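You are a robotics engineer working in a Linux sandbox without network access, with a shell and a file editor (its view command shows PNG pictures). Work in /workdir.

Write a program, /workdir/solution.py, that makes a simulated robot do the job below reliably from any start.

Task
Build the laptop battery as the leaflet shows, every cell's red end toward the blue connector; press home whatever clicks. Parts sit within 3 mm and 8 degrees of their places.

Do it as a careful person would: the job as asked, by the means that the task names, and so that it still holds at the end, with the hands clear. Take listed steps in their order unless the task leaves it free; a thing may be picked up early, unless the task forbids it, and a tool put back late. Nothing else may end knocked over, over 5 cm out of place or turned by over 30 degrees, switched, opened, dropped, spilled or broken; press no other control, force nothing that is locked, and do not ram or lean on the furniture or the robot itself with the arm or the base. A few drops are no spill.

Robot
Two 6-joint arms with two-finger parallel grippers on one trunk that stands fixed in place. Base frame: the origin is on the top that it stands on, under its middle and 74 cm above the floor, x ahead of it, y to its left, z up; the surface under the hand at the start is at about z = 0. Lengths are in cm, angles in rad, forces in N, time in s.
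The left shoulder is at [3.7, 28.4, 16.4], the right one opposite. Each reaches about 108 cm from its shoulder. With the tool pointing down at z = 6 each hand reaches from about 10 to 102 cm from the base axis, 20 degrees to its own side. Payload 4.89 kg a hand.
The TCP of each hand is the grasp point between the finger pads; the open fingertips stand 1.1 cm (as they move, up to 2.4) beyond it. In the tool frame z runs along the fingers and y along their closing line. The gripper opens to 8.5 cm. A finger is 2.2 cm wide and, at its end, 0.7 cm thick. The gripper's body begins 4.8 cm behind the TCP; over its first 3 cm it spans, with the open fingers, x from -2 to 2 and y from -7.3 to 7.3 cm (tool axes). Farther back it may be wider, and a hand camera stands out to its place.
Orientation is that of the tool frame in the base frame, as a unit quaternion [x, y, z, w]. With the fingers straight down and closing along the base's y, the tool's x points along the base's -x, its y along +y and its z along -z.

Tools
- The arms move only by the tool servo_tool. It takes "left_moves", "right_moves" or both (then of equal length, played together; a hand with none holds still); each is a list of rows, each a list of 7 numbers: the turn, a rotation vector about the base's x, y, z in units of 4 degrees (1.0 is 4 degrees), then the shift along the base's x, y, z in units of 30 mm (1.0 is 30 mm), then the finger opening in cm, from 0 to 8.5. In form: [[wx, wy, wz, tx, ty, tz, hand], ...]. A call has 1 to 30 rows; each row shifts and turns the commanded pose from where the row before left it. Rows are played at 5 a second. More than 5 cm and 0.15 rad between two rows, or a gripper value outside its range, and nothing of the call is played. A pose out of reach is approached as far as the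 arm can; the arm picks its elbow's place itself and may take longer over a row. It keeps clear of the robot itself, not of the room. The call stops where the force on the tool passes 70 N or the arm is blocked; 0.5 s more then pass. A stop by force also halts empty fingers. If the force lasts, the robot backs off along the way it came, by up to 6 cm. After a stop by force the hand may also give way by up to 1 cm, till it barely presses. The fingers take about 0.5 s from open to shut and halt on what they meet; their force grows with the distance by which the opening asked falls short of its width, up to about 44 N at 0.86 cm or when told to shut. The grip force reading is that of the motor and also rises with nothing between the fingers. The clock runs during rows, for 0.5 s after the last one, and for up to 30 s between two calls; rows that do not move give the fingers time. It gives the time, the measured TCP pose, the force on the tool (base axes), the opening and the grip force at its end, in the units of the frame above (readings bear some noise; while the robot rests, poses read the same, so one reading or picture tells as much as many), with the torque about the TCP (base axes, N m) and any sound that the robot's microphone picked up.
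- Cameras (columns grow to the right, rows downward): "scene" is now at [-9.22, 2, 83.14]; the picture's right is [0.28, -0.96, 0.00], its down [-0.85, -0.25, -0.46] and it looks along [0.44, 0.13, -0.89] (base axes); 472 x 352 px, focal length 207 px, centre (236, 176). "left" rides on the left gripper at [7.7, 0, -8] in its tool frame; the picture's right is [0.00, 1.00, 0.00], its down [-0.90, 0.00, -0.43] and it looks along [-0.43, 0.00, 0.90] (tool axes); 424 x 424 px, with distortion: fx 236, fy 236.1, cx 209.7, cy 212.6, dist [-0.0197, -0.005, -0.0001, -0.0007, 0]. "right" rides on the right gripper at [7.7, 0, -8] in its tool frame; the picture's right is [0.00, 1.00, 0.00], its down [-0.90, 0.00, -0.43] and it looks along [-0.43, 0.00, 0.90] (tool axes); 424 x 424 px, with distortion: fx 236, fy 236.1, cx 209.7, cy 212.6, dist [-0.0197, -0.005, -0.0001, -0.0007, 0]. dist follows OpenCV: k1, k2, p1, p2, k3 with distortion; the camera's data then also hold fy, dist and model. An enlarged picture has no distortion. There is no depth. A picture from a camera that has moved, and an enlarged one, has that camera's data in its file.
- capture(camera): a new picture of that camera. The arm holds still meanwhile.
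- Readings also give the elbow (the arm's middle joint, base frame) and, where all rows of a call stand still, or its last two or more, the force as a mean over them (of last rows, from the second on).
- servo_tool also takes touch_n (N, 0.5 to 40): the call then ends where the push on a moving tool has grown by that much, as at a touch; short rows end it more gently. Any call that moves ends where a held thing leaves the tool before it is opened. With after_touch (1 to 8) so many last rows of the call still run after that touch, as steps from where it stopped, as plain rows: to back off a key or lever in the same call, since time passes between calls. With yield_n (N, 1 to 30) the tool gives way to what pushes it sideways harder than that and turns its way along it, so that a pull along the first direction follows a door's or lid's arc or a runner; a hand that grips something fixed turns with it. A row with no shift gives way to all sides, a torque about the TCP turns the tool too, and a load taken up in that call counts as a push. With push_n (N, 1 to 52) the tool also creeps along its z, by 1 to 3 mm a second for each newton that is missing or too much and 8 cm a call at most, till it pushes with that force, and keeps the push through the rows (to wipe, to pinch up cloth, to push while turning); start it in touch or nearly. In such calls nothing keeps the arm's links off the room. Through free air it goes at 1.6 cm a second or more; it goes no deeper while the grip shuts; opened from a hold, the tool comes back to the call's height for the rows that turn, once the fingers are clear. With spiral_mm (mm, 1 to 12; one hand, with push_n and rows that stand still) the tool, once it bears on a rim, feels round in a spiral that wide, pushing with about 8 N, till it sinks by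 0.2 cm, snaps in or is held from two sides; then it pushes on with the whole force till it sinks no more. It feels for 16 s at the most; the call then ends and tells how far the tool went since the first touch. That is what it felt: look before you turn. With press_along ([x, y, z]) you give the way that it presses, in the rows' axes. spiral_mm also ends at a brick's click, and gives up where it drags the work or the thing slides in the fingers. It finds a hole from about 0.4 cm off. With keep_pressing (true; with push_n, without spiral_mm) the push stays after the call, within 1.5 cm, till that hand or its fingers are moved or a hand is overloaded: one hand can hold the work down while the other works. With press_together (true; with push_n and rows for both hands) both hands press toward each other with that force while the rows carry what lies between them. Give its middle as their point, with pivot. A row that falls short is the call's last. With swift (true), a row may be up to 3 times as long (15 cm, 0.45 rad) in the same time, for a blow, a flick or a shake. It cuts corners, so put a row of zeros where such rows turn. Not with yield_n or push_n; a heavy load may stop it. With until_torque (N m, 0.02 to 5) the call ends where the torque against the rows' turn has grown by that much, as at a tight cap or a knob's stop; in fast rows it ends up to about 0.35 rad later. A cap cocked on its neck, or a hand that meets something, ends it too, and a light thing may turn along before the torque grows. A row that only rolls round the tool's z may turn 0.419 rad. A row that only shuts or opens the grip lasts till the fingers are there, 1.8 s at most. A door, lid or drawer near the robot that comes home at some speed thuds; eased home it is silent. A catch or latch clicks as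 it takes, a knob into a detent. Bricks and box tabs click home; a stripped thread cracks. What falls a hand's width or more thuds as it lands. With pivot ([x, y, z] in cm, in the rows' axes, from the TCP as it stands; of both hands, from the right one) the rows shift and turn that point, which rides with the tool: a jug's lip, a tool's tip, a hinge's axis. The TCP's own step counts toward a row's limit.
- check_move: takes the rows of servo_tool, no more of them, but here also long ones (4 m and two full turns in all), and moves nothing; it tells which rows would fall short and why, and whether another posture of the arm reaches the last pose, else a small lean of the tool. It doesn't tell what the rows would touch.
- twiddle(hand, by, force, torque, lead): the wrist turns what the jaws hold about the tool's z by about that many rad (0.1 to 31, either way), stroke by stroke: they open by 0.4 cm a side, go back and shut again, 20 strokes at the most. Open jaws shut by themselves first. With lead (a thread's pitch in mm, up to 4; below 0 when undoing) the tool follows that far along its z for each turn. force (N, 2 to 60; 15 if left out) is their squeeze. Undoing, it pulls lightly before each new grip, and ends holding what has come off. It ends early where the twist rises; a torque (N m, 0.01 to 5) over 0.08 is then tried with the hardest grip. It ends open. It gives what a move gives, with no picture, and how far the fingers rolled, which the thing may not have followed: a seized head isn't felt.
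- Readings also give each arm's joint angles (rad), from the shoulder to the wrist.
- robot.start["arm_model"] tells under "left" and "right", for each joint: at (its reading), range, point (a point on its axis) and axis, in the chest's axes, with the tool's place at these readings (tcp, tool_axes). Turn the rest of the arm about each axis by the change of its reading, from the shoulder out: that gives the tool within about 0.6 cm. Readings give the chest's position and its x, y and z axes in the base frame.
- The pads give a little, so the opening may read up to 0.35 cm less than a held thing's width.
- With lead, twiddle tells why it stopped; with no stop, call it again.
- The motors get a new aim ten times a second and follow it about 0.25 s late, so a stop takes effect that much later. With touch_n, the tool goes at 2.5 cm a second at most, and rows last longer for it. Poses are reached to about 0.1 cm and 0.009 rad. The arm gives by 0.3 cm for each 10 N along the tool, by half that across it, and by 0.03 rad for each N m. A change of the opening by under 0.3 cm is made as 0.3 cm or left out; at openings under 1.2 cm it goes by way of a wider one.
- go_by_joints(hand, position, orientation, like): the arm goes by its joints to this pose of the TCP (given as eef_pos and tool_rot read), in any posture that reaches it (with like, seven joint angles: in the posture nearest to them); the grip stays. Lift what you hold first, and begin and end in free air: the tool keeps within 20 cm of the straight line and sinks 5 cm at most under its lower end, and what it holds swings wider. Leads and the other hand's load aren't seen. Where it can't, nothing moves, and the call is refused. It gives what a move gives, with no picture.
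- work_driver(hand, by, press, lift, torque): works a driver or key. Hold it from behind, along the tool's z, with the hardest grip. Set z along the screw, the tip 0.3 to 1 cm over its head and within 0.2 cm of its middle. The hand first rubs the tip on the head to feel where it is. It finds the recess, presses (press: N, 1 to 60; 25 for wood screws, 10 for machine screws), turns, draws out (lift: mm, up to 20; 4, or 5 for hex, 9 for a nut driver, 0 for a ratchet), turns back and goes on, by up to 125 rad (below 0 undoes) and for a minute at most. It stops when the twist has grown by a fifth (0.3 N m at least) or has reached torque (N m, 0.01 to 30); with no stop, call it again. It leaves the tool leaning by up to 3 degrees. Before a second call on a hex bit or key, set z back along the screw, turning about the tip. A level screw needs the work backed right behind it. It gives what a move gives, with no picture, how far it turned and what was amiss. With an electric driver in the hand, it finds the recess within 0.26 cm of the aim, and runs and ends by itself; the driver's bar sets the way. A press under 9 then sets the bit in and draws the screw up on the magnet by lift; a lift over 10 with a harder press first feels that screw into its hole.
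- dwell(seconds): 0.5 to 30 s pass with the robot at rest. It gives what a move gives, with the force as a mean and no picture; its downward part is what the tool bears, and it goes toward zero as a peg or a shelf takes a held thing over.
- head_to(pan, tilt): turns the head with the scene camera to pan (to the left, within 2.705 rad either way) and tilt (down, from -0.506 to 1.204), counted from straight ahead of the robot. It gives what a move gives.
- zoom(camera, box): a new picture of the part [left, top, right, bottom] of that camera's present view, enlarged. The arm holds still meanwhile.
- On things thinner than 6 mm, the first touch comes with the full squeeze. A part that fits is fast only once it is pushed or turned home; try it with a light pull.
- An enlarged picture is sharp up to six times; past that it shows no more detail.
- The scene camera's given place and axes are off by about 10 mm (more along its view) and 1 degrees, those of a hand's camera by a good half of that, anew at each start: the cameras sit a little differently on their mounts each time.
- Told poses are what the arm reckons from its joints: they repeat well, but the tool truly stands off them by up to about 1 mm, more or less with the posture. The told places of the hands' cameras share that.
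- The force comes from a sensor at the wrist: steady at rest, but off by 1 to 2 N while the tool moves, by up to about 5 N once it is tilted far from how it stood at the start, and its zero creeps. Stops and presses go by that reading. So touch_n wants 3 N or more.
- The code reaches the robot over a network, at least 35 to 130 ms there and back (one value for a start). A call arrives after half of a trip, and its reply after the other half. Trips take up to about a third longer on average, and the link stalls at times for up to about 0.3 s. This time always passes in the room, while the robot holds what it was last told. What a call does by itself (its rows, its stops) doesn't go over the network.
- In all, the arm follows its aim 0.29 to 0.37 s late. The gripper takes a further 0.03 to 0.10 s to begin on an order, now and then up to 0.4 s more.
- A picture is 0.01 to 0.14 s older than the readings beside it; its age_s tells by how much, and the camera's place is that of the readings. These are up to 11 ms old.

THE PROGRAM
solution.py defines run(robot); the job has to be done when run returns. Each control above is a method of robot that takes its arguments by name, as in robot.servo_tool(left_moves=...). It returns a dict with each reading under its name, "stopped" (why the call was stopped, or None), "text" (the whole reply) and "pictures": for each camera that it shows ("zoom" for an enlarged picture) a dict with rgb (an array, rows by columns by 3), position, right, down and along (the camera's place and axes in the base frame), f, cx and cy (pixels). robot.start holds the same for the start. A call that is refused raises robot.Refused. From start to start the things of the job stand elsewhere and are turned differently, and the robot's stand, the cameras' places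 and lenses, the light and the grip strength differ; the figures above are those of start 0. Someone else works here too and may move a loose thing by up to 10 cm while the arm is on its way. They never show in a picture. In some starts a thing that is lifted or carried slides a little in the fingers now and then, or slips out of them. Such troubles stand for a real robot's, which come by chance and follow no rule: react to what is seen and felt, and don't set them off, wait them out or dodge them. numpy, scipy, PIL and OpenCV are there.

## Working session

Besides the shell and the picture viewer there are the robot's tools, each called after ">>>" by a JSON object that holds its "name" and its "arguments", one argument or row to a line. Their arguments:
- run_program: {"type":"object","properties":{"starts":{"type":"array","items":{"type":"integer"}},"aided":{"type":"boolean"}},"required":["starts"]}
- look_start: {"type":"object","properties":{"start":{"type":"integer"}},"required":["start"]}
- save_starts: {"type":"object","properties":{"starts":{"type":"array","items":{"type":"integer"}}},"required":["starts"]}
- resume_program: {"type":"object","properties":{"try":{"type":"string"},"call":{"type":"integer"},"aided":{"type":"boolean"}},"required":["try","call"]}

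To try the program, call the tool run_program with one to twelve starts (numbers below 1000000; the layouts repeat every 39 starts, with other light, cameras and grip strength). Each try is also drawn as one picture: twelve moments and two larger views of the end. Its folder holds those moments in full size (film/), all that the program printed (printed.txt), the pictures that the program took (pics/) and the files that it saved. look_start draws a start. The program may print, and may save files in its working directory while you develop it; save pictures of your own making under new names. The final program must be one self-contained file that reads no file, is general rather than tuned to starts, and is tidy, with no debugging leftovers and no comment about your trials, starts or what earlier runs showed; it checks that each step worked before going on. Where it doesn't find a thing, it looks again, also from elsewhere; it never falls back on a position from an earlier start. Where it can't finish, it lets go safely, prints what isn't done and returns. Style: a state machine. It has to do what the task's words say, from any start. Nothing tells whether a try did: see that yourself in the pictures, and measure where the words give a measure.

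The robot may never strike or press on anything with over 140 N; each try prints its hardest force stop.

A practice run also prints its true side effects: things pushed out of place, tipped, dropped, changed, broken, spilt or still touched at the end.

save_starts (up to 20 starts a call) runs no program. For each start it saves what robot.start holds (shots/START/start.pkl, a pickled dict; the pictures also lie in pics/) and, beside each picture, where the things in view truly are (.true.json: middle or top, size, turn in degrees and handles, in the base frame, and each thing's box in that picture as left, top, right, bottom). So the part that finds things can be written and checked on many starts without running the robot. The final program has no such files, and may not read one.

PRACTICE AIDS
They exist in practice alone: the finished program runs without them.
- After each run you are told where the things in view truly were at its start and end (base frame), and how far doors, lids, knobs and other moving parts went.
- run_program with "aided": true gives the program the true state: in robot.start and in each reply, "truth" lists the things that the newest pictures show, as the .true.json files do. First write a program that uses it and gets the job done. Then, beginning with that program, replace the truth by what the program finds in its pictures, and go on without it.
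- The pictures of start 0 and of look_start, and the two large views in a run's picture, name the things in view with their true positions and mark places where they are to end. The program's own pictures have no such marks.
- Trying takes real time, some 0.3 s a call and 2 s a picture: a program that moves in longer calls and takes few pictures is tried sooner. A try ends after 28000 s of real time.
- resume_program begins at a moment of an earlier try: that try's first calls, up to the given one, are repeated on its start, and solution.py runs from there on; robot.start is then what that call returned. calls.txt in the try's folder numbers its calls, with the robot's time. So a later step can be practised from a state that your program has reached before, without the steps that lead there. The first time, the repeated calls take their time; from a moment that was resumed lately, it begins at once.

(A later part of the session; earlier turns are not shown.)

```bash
                                  (0, 20, -20, 32, -32, 42, -42), (0, 1.4, -1.4))
        yield from self.holds(pose, "move", 16, X, -UP, 0.4, (0, 20, -20))
        yield from self.holds(pose, "move", 18, Y, -UP, 0.08, (0,), (0, 1.4, -1.4))


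class Box(Kind):
    """A part that is a plain box of one colour, and may lie on any of its faces."""

    free = vec(0.5, 0.5, 0.6, 15, 15, 15)
    FACES = (np.eye(3), turn(X, 90), turn(Y, 90))
    TIPS = [np.eye(3)] + [turn(axis, degrees) for axis in (X, Y) for degrees in (22, -22, 45, -45)]
    ROLL = 78

    def patches(self, view, z):
        """The patches of a close picture that may be this part, as View.blobs gives them."""
        least = 0.4 * np.prod(np.sort(self.size)[:2])
        return [blob for blob in view.blobs(view.mask(self.tint, 0.5, cv2.MORPH_CLOSE, 9), z) if blob[1] > least]

    def candidates(self, pose, views, bench):
        yield self.measure(pose, views, 0.6)
        patches = [min(self.patches(view, pose.p[2]), key=lambda patch: np.linalg.norm(patch[0] - pose.p), default=None) for view in views]
        if None in patches:
            return
        shapes = [view.project(patch[2]).astype(np.float32) for view, patch in zip(views, patches)]
        middles = [vec(m["m10"], m["m01"])[None] / max(m["m00"], 1e-6) for m in map(cv2.moments, shapes)]
        middle = np.mean([triangulate(views[i - 1], middles[i - 1], views[i], middles[i])[0][0] for i in range(len(views))], axis=0)
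        if not np.linalg.norm(middle - pose.p) < 4:
            return
        heading, body = rectangle(patches[0][2])[3], bevelled(self.size, 0.06)

        def overlap(guess):
            total = 0
            for view, shape in zip(views, shapes):
                hull = cv2.convexHull(view.project(guess(body)).astype(np.float32))
                both = cv2.intersectConvexConvex(hull, shape)[0]
                total += both / (cv2.contourArea(hull) + cv2.contourArea(shape) - both)
            return total

        guesses = [max((Pose(middle, turn(UP, heading + yaw) @ tip @ face) for yaw in range(0, 360, 10)), key=overlap)
                   for tip in self.TIPS for face in self.FACES]
        for guess in guesses[:3] + sorted(guesses[3:], key=overlap)[-3:]:
            yield self.measure(guess, views, 0.25 + 0.05 * max(self.size))

    def named(self, pose, views):
        return top_up(pose)

    def righting_grips(self, pose):
        down = lowest_axis(pose)
        side = np.eye(3)[np.argmin(self.size[:2])]
        for aim in (side, -side) if down[2] > 0.5 else () if down[2] < -0.5 else (-UP,):
            closing = np.cross(down, aim)
            landing = turn(closing, self.ROLL) @ down
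            for rank, lean in enumerate((35, 43, 28)):
                approach = turn(closing, lean) @ down
                pad = np.cross(approach, closing) * PAD_HALF
                lowest = (self.extent(down) - 0.12 - abs(pad @ down), self.extent(landing) - abs(pad @ landing), 0)
                pad_end = np.linalg.solve(np.array([down, landing, closing]), lowest)
                for sign in (1, -1):
                    yield Grip(self, pose, "roll", 3 + rank, pad_end, approach, sign * closing, landing)


class Block(Box):
    """A small box that goes in with its marked face up."""

    field, slacks, gentle, snaps = 6.0, (0.9, 0.5), 10, True

    def outlines(self, view, pose):
        return [(bevelled(self.size, 0.06), self.tint, 1)]

    def spot(self, view, bench):
        small, middling, large = np.sort(self.size)
        for middle, area, outline in view.blobs(view.mask(self.tint, 0.4), bench.top + small / 2):
            _, length, width, heading = rectangle(outline)
            if 0.2 < area / (middling * large) < 2.6 and width > 0.75 * small and length < 1.7 * np.linalg.norm(self.size):
                yield flat_pose(bench.settle(view, middle, small / 2), heading)

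    def sides(self, pose):
        return 140, 220

    def marked(self, view, pixels):
        """Which of the pixels have the colour of its mark."""
        raise NotImplementedError

    def marking(self, view, pose):
        """The share of its top face that shows the mark; None if that face is not in plain view."""
        face = pose([(x, y, self.size[2] / 2) for x in np.linspace(-0.42, 0.42, 15) * self.size[0]
                     for y in np.linspace(-0.42, 0.42, 25) * self.size[1]])
        pixels = view.project(face)
        if unit(view.camera.p - pose.p) @ pose.R[:, 2] < 0.25 or not view.inside(pixels).all():
            return None
        own = view.sample(view.tint(self.tint), pixels) > 0.5
        marked = self.marked(view, pixels) & ~own
        return marked.mean() if own.mean() > 0.3 and (own | marked).mean() > 0.7 else None

    def orient(self, pose, views):
        """The pose with its z out of the marked face; None if neither end face shows."""
        ends = (pose, pose @ spin(X, 180))
        shares = [max((s for s in (self.marking(view, end) for view in views) if s is not None), default=None) for end in ends]
        if shares[0] is None and shares[1] is None:
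            return None
        return ends[int(np.argmax([0.04 if share is None else share for share in shares]))]

    def named(self, pose, views):
        return self.orient(pose, views) or pose


class Fuse(Block):
    name, size, tint = "thermal fuse", vec(1.2, 0.7, 1.4), "gold"
    depth, shifts, entry = 0.5, (0, 0.3, -0.3), 0.9

    def marked(self, view, pixels):
        return view.sample(view.saturation, pixels) < 0.4


class Connector(Block):
    name, size, tint = "connector", vec(1.2, 2.4, 2.2), "blue"
    depth, shifts, entry = 0.6, (0, 0.3, -0.3), 1.1

    def marked(self, view, pixels):
        return view.sample(view.rgb[..., 0] - 0.9 * view.rgb[..., 2], pixels) > 0


class Circuit(Box):
    name, size, tint = "protection board", vec(12.0, 0.3, 1.9), "circuit"
    depth, slacks, release, entry, caught, press_points, field, leeway = 0.45, (1.0,), 0.36, 1.6, 0.7, (-4, 4), 15.0, 60
    steps = vec(0.03, 0.1, 0.7)
    free = vec(0.8, 0.8, 0.4, 10, 10, 6)

    def outlines(self, view, pose):
        points, facing = corners(self.size), unit(pose.local(view.camera.p))
        if abs(facing[1]) < 0.2:
            points[points[:, 2] * facing[2] < 0, 0] *= 0.85
        return [(points, self.tint, 1)]

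    def patches(self, view, z):
        for level in (0.25, 0.55, 0.75, 0.9):
            for blob in view.blobs(view.mask(self.tint, level, pixels=2), z):
                _, length, width, _ = rectangle(blob[2])
                if 10.5 < length < 14.5 and width < 2.9:
                    yield blob

    def spot(self, view, bench):
        for _, _, outline in self.patches(view, bench.top + 0.95):
            middle, _, _, heading = rectangle(outline)
            yield flat_pose(bench.settle(view, middle, 0.95), heading)

    def sides(self, pose):
        return (toward_robot(np.cross(pose.R[:, 0], UP)),)

    def righting_grips(self, pose):
        return self.passing_grips(pose, (3.2, -3.2, 4.2, -4.2, 5, -5))

    def moving_grips(self, pose):
        yield from super().moving_grips(pose)
        down = square_to(-pose.R[2], X)
        yield from self.holds(pose, "move", 12, np.cross(X, down), down, self.extent(down) - 0.12, (0,), (0, 2, -2, 4, -4))


class Clamp(Box):
    name, size, tint = "cell clamp", vec(1.6, 3.4, 0.4), "bright"
    closing, depth, release, entry, gentle, snaps, field = X, 0.45, 0.6, 0.7, 8, True, 6.0

    def outlines(self, view, pose):
        facing = unit(pose.local(view.camera.p))[2]
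        hole = [(ring((0, 0, 0.2 * np.sign(facing)), 0.16, X, Y, 12), "bright", -1)] if abs(facing) > 0.4 else []
        return [(corners(self.size), "bright", 1)] + hole

    def patches(self, view, z):
        for level in (1.22, 1.6, 2.2):
            for blob in view.blobs(view.mask("pale", level, pixels=max(2, int(0.22 * view.scale(view.at_height(vec(212, 212), z))))), z):
                _, length, width, _ = rectangle(blob[2])
                if 1.3 < length < 4.6 and 0.3 < width < 2.4 and blob[1] > 0.72 * length * width:
                    yield blob

    def spot(self, view, bench):
        for _, _, outline in self.patches(view, bench.top + 1.1):
            middle, length, width, heading = rectangle(outline)
            if 2.9 < length < 4.2 and 1.2 < width < 2.2:
                yield flat_pose(bench.settle(view, middle, 1.1) - 0.1 * UP, wrap(heading, 180) - 90)


class Cover(Kind):
    name, size, tint = "upper shell", vec(24.18, 5.6, 1.7), "dark"
    depth, slacks, release, twins, entry, caught, field, leeway = 1.1, (1.4, 0.8), 1.0, (0,), 1.9, 0.32, 29.0, 60
    gentle, snaps, press_points = 8, True, (0, -8, 8)
    steps = vec(0.12, 0.08, 0.35)
    free = vec(0.8, 0.8, 0.6, 6, 6, 5)
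    LABEL_SIZE, LABEL_MIDDLE = vec(14.5, 4.03, 0), vec(-1.8, 0, 0.85)

    def outlines(self, view, pose):
        return [(corners(self.size), "dark", 1), (corners(self.LABEL_SIZE, self.LABEL_MIDDLE), "dark", -1)]

    def spot(self, view, bench):
        light = (view.value > 0.38 * np.percentile(view.value, 85)) & (view.saturation < 0.35)
        light = cv2.morphologyEx(light.astype(np.uint8), cv2.MORPH_OPEN, np.ones((2, 2))) > 0
        long_end = [(x, y, 0.85) for x in (9.2, 9.8) for y in (-2, -1, 0, 1, 2)]
        for _, area, outline in view.blobs(light, bench.top + 1.7):
            middle, length, width, heading = rectangle(outline)
            if abs(length - self.LABEL_SIZE[0]) < 1.8 and abs(width - self.LABEL_SIZE[1]) < 0.8 and area > 0.6 * length * width:
                poses = [flat_pose(bench.settle(view, middle, 1.7), heading + flip) @ Pose(-self.LABEL_MIDDLE) for flip in (0, 180)]
                pose = min(poses, key=lambda pose: view.sample(view.value, view.project(pose(long_end))).mean())
                pose, support = self.measure(pose, [view], 0.9)
                if support > 0.35:
                    yield pose

    def sides(self, pose):
        return (toward_robot(pose.R[:, 1]),)

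    def moving_grips(self, pose):
        for reach in (0.25, -0.2):
            yield from self.holds(pose, "move", 10 - 4 * reach, Y, -UP, reach, (0, 15, -15), (0, 3, -3))


class Base(Kind):
    name, size = "lower shell", SHELL_SIZE

    def outlines(self, view, pose):
        return [(corners(self.size, (0, 0, 0.5)), "dark", 1)]


PLATE, CELL, FUSE, CONNECTOR, CIRCUIT, CLAMP, COVER = LOOSE_KINDS = (
    Plate(), Cell(), Fuse(), Connector(), Circuit(), Clamp(), Cover())
STANDING_PLATE, BASE = StandingPlate(), Base()


class Place:
    """One place in the shell that a part is to take."""

    def __init__(self, kind, middle, depth=None, upright=()):
        self.kind, self.seat = kind, Pose(middle)
        self.depth = depth              # of the grip, where the shell leaves less room than usual
        self.upright = list(upright)    # the places of the plates that are to be seen upright before this one is filled
        self.filled, self.tries = False, 0

    def __str__(self):
        return "%s at (%.1f, %.1f) cm from the shell's middle" % (self.kind.name, *self.seat.p[:2])


def leaflet_steps():
    """The places in the leaflet's order.  The end plates go to the outer side of their slots, which then backs them."""
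    plates = [Place(PLATE, (slot + outward, MIDDLE_RIB, 1.1), depth=0.38 if slot == SLOTS[0] else None)
              for slot, outward in zip(SLOTS, (-0.14, 0, 0, 0.14))]
    cells = [Place(CELL, (bay, row, 1.1), upright=plates if (bay, row) == (BAYS[0], ROWS[0]) else ()) for row in ROWS for bay in BAYS]
    return [*plates, *cells,
            Place(FUSE, (10.855, -1.595, 1.4), upright=plates[3:]), Place(CONNECTOR, (10.845, 0.605, 1.5)),
            Place(CIRCUIT, (BAYS[1], 2.305, 1.15), upright=plates[1:3]),
            *(Place(CLAMP, (peg, MIDDLE_RIB, 2.23)) for peg in PEGS),
            Place(COVER, (0, 0, 1.85), upright=plates[::3])]


class Part:
    """A loose part that has been seen."""

    def __init__(self, kind, pose):
        self.kind, self.pose = kind, pose
        self.failures = 0
        self.proven = False     # whether it has been recognised from close by
        self.doubted = None     # its pose when it last seemed to have moved
        self.pressed = False    # whether it has been pressed where it lies now
E
cat > src/f_bench.py <<'E'


# ---------------------------------------------------------------- what is known of the bench

class Bench:
    """The job board with all that stands on it and round it."""

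    # The holders that stand on the job board, as (middle, size) in the shell's frame.
    HOLDERS = ([((u, -6.5, 0.4), (1.3, 1.0, 0.8)) for u in (17.5, 21.3, 25.1, 28.9)]
               + [((u, -8.0, 0.4), (0.9, 1.6, 0.8)) for u in (-3.6, 3.6)]
               + [((u, 1.7, 0.4), (1.0, 2.0, 0.8)) for u in (18.0, 23.2, 28.4)])
    # Flat stretches of the board where a part can be put down, in the same frame.
    CLEARINGS = ([(u, v) for u in (21, 25, 17.5, 29) for v in (8, 10.5)] + [(u, v) for u in (-19, -24, -29) for v in (9, 11)]
                 + [(u, -10) for u in (11, -11, 0, 20)] + [(u, 9.5) for u in (0, 7, -7)])

    def __init__(self, shell):
        self.board = self.shell = shell
        self.sighted = False    # whether the shell has been measured since it was last touched
        self.places = leaflet_steps()
        self.parts, self.clutter, self.rejected = [], [], []
        self.leaflet = leaflet_pose(shell((2, 15.5, -1)), bearing(shell.R[:, 0]))
        self.leaflet_width = 64

    # where things are

    @property
    def top(self):
        return self.board.p[2]

    def over_board(self, p):
        return np.all(np.abs(self.board.local(p) - BOARD_MIDDLE)[:2] < BOARD_SIZE[:2] / 2)

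    def over_shell(self, p, margin=0.0):
        return np.all(np.abs(self.shell.local(p))[:2] < SHELL_SIZE[:2] / 2 + margin)

    def ground(self, p):
        return self.top - (0 if self.over_board(p) else BOARD_SIZE[2])

    def settle(self, view, point, height):
        """The spot along the line of sight to point that lies height over the shell, the board or the table."""
        on_shell, on_board, on_table = (view.at_height(view.project(point), self.top + rise + height) for rise in (1, 0, -BOARD_SIZE[2]))
        return on_shell if self.over_shell(on_shell) else on_board if self.over_board(on_board) else on_table

    def lay(self, kind, views, pose, support):
        """The pose made to rest flat on the board, the table or a holder, if the views bear that out as well."""
        flat = laid_flat(pose)
        if flat.degrees_from(pose) < 13 and not self.over_shell(pose.p):
            for ground in (self.top, self.top - BOARD_SIZE[2], self.top + 0.8)[:3 if kind is CLAMP else 2]:
                rise = ground + kind.extent(lowest_axis(pose)) - pose.p[2]
                if abs(rise) < 0.35:
                    resting, backing = fit(kind, flat.raised(rise), views, LEVEL, reach=0.3)
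                    if backing > support - 0.15:
                        return resting, backing
        return pose, support

    def seats(self, place):
        """The poses, alike to look at, in which a part fills the place."""
        return [self.shell @ place.seat @ spin(UP, twin) for twin in place.kind.twins]

    def place_of(self, part):
        """The open place that a part has got into, and its seat there; or (None, None)."""
        for place in self.places:
            if place.kind is part.kind and not place.filled:
                for seat in self.seats(place):
                    off = np.abs(seat.local(part.pose.p))
                    if np.all(off < (0.5, 0.35, part.kind.caught + 0.15)) and part.kind.turned_by(part.pose, seat) < 16:
                        return place, seat
        return None, None

    # what the arms keep clear of

    def floor(self):
        return [Solid(self.board @ Pose((0, 0, -6)), (300, 300, 10)), Solid(self.board @ Pose(BOARD_MIDDLE), BOARD_SIZE)]

    def leaflet_solids(self):
        sheet = vec(self.leaflet_width, LEAFLET_SIZE[1], 3)
        stand = flat_pose(self.leaflet.p, bearing(self.leaflet.R[:, 0]))
        return [Solid(self.leaflet @ Pose((0, sheet[1] / 2, -1.5)), sheet),
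                Solid(stand @ Pose((0, 10.5, 0)), (self.leaflet_width, 20, 1))]

    def fitted(self, kinds=LOOSE_KINDS, without=None):
        return [place.kind.solid(self.seats(place)[0]) for place in self.places
                if place.filled and place.kind in kinds and place is not without]

    def battery(self, without=None):
        return ([Solid(self.shell.raised(0.6), (*SHELL_SIZE[:2], 1.2))] + self.fitted(without=without)
                + [Solid(self.shell @ Pose((peg, MIDDLE_RIB, 1.2)), (0.6, 0.4, 2.5)) for peg in PEGS])

    def things(self, without=None):
        """All that stands on the floor, but for one part or one filled place."""
        brackets = [Solid(self.board @ Pose((u * 11.9, v * 2.6, 0.25)), (2.2, 2.2, 0.5)) for u, v in product((-1, 1), repeat=2)]
        holders = [Solid(self.board @ Pose(middle), size) for middle, size in self.HOLDERS]
        loose = [part.kind.solid(part.pose) for part in self.parts if part is not without]
        return self.leaflet_solids() + self.clutter + brackets + holders + self.battery(without) + loose

    def hidden(self, eye, point):
        """Whether the leaflet stands between an eye and a point."""
        return self.leaflet_solids()[0].distance(np.linspace(eye, point, 60)).min() < 0

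    # the loose parts

    def wanted(self, kind):
        """How many parts of a kind are still to be found."""
        return sum(place.kind is kind and not place.filled for place in self.places) - sum(part.kind is kind for part in self.parts)

    def neighbours(self, part):
        return [other for other in self.parts if other is not part and other.kind.solid(other.pose).distance(part.pose.p)[0] < 4]

    def accounted_for(self, kind, pose, but=None):
        """Whether something seen at pose is a thing that is known already."""
        lookalikes = {FUSE: (PLATE, CONNECTOR), CLAMP: (COVER,)}.get(kind, ())
        others = [part for part in self.parts if part is not but]
        known = self.fitted((kind, *lookalikes)) + [part.kind.solid(part.pose) for part in others if part.kind in lookalikes]
        return (any(solid.distance(pose.p)[0] < 0.3 for solid in known)
                or any(solid.distance(pose.p)[0] < -0.5 for solid in self.clutter)
                or any(part.kind is kind and part.proven >= bool(but) and part.pose.cm_from(pose) < 1.4 for part in others))

    def take_in(self, view):
        """Adds the loose parts and the cloth that a picture shows."""
        for _, area, outline in view.blobs(view.tint("orange") > 0.5, self.top + 1):
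            middle, length, width, heading = rectangle(outline)
            if area > 25 and width > 3:
                self.clutter.append(Solid(flat_pose(middle, heading), (length + 1, width + 1, 9)))
        for kind in (COVER, *LOOSE_KINDS[:-1]):
            if all(place.filled for place in self.places if place.kind is kind):
                continue
            for pose in kind.spot(view, self):
                plain = view.inside(view.project(pose.p), 8) and not self.hidden(view.camera.p, pose.p)
                rejected = any(part.kind is kind and part.pose.cm_from(pose) < 1 for part in self.rejected)
                if plain and not rejected and not self.accounted_for(kind, pose):
                    self.parts.append(Part(kind, pose))

    def update(self, part, pose):
        """Notes where a part has been recognised, and strikes off what was only another sighting of it."""
        part.pose, part.proven = pose, True
        self.parts = [other for other in self.parts if other is part or other.kind is not part.kind or other.pose.cm_from(pose) > 1.4]

    def strike_off(self, part):
        self.parts.remove(part)
        if not part.proven:
            self.rejected.append(part)
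E
```

```text
(no output)
```

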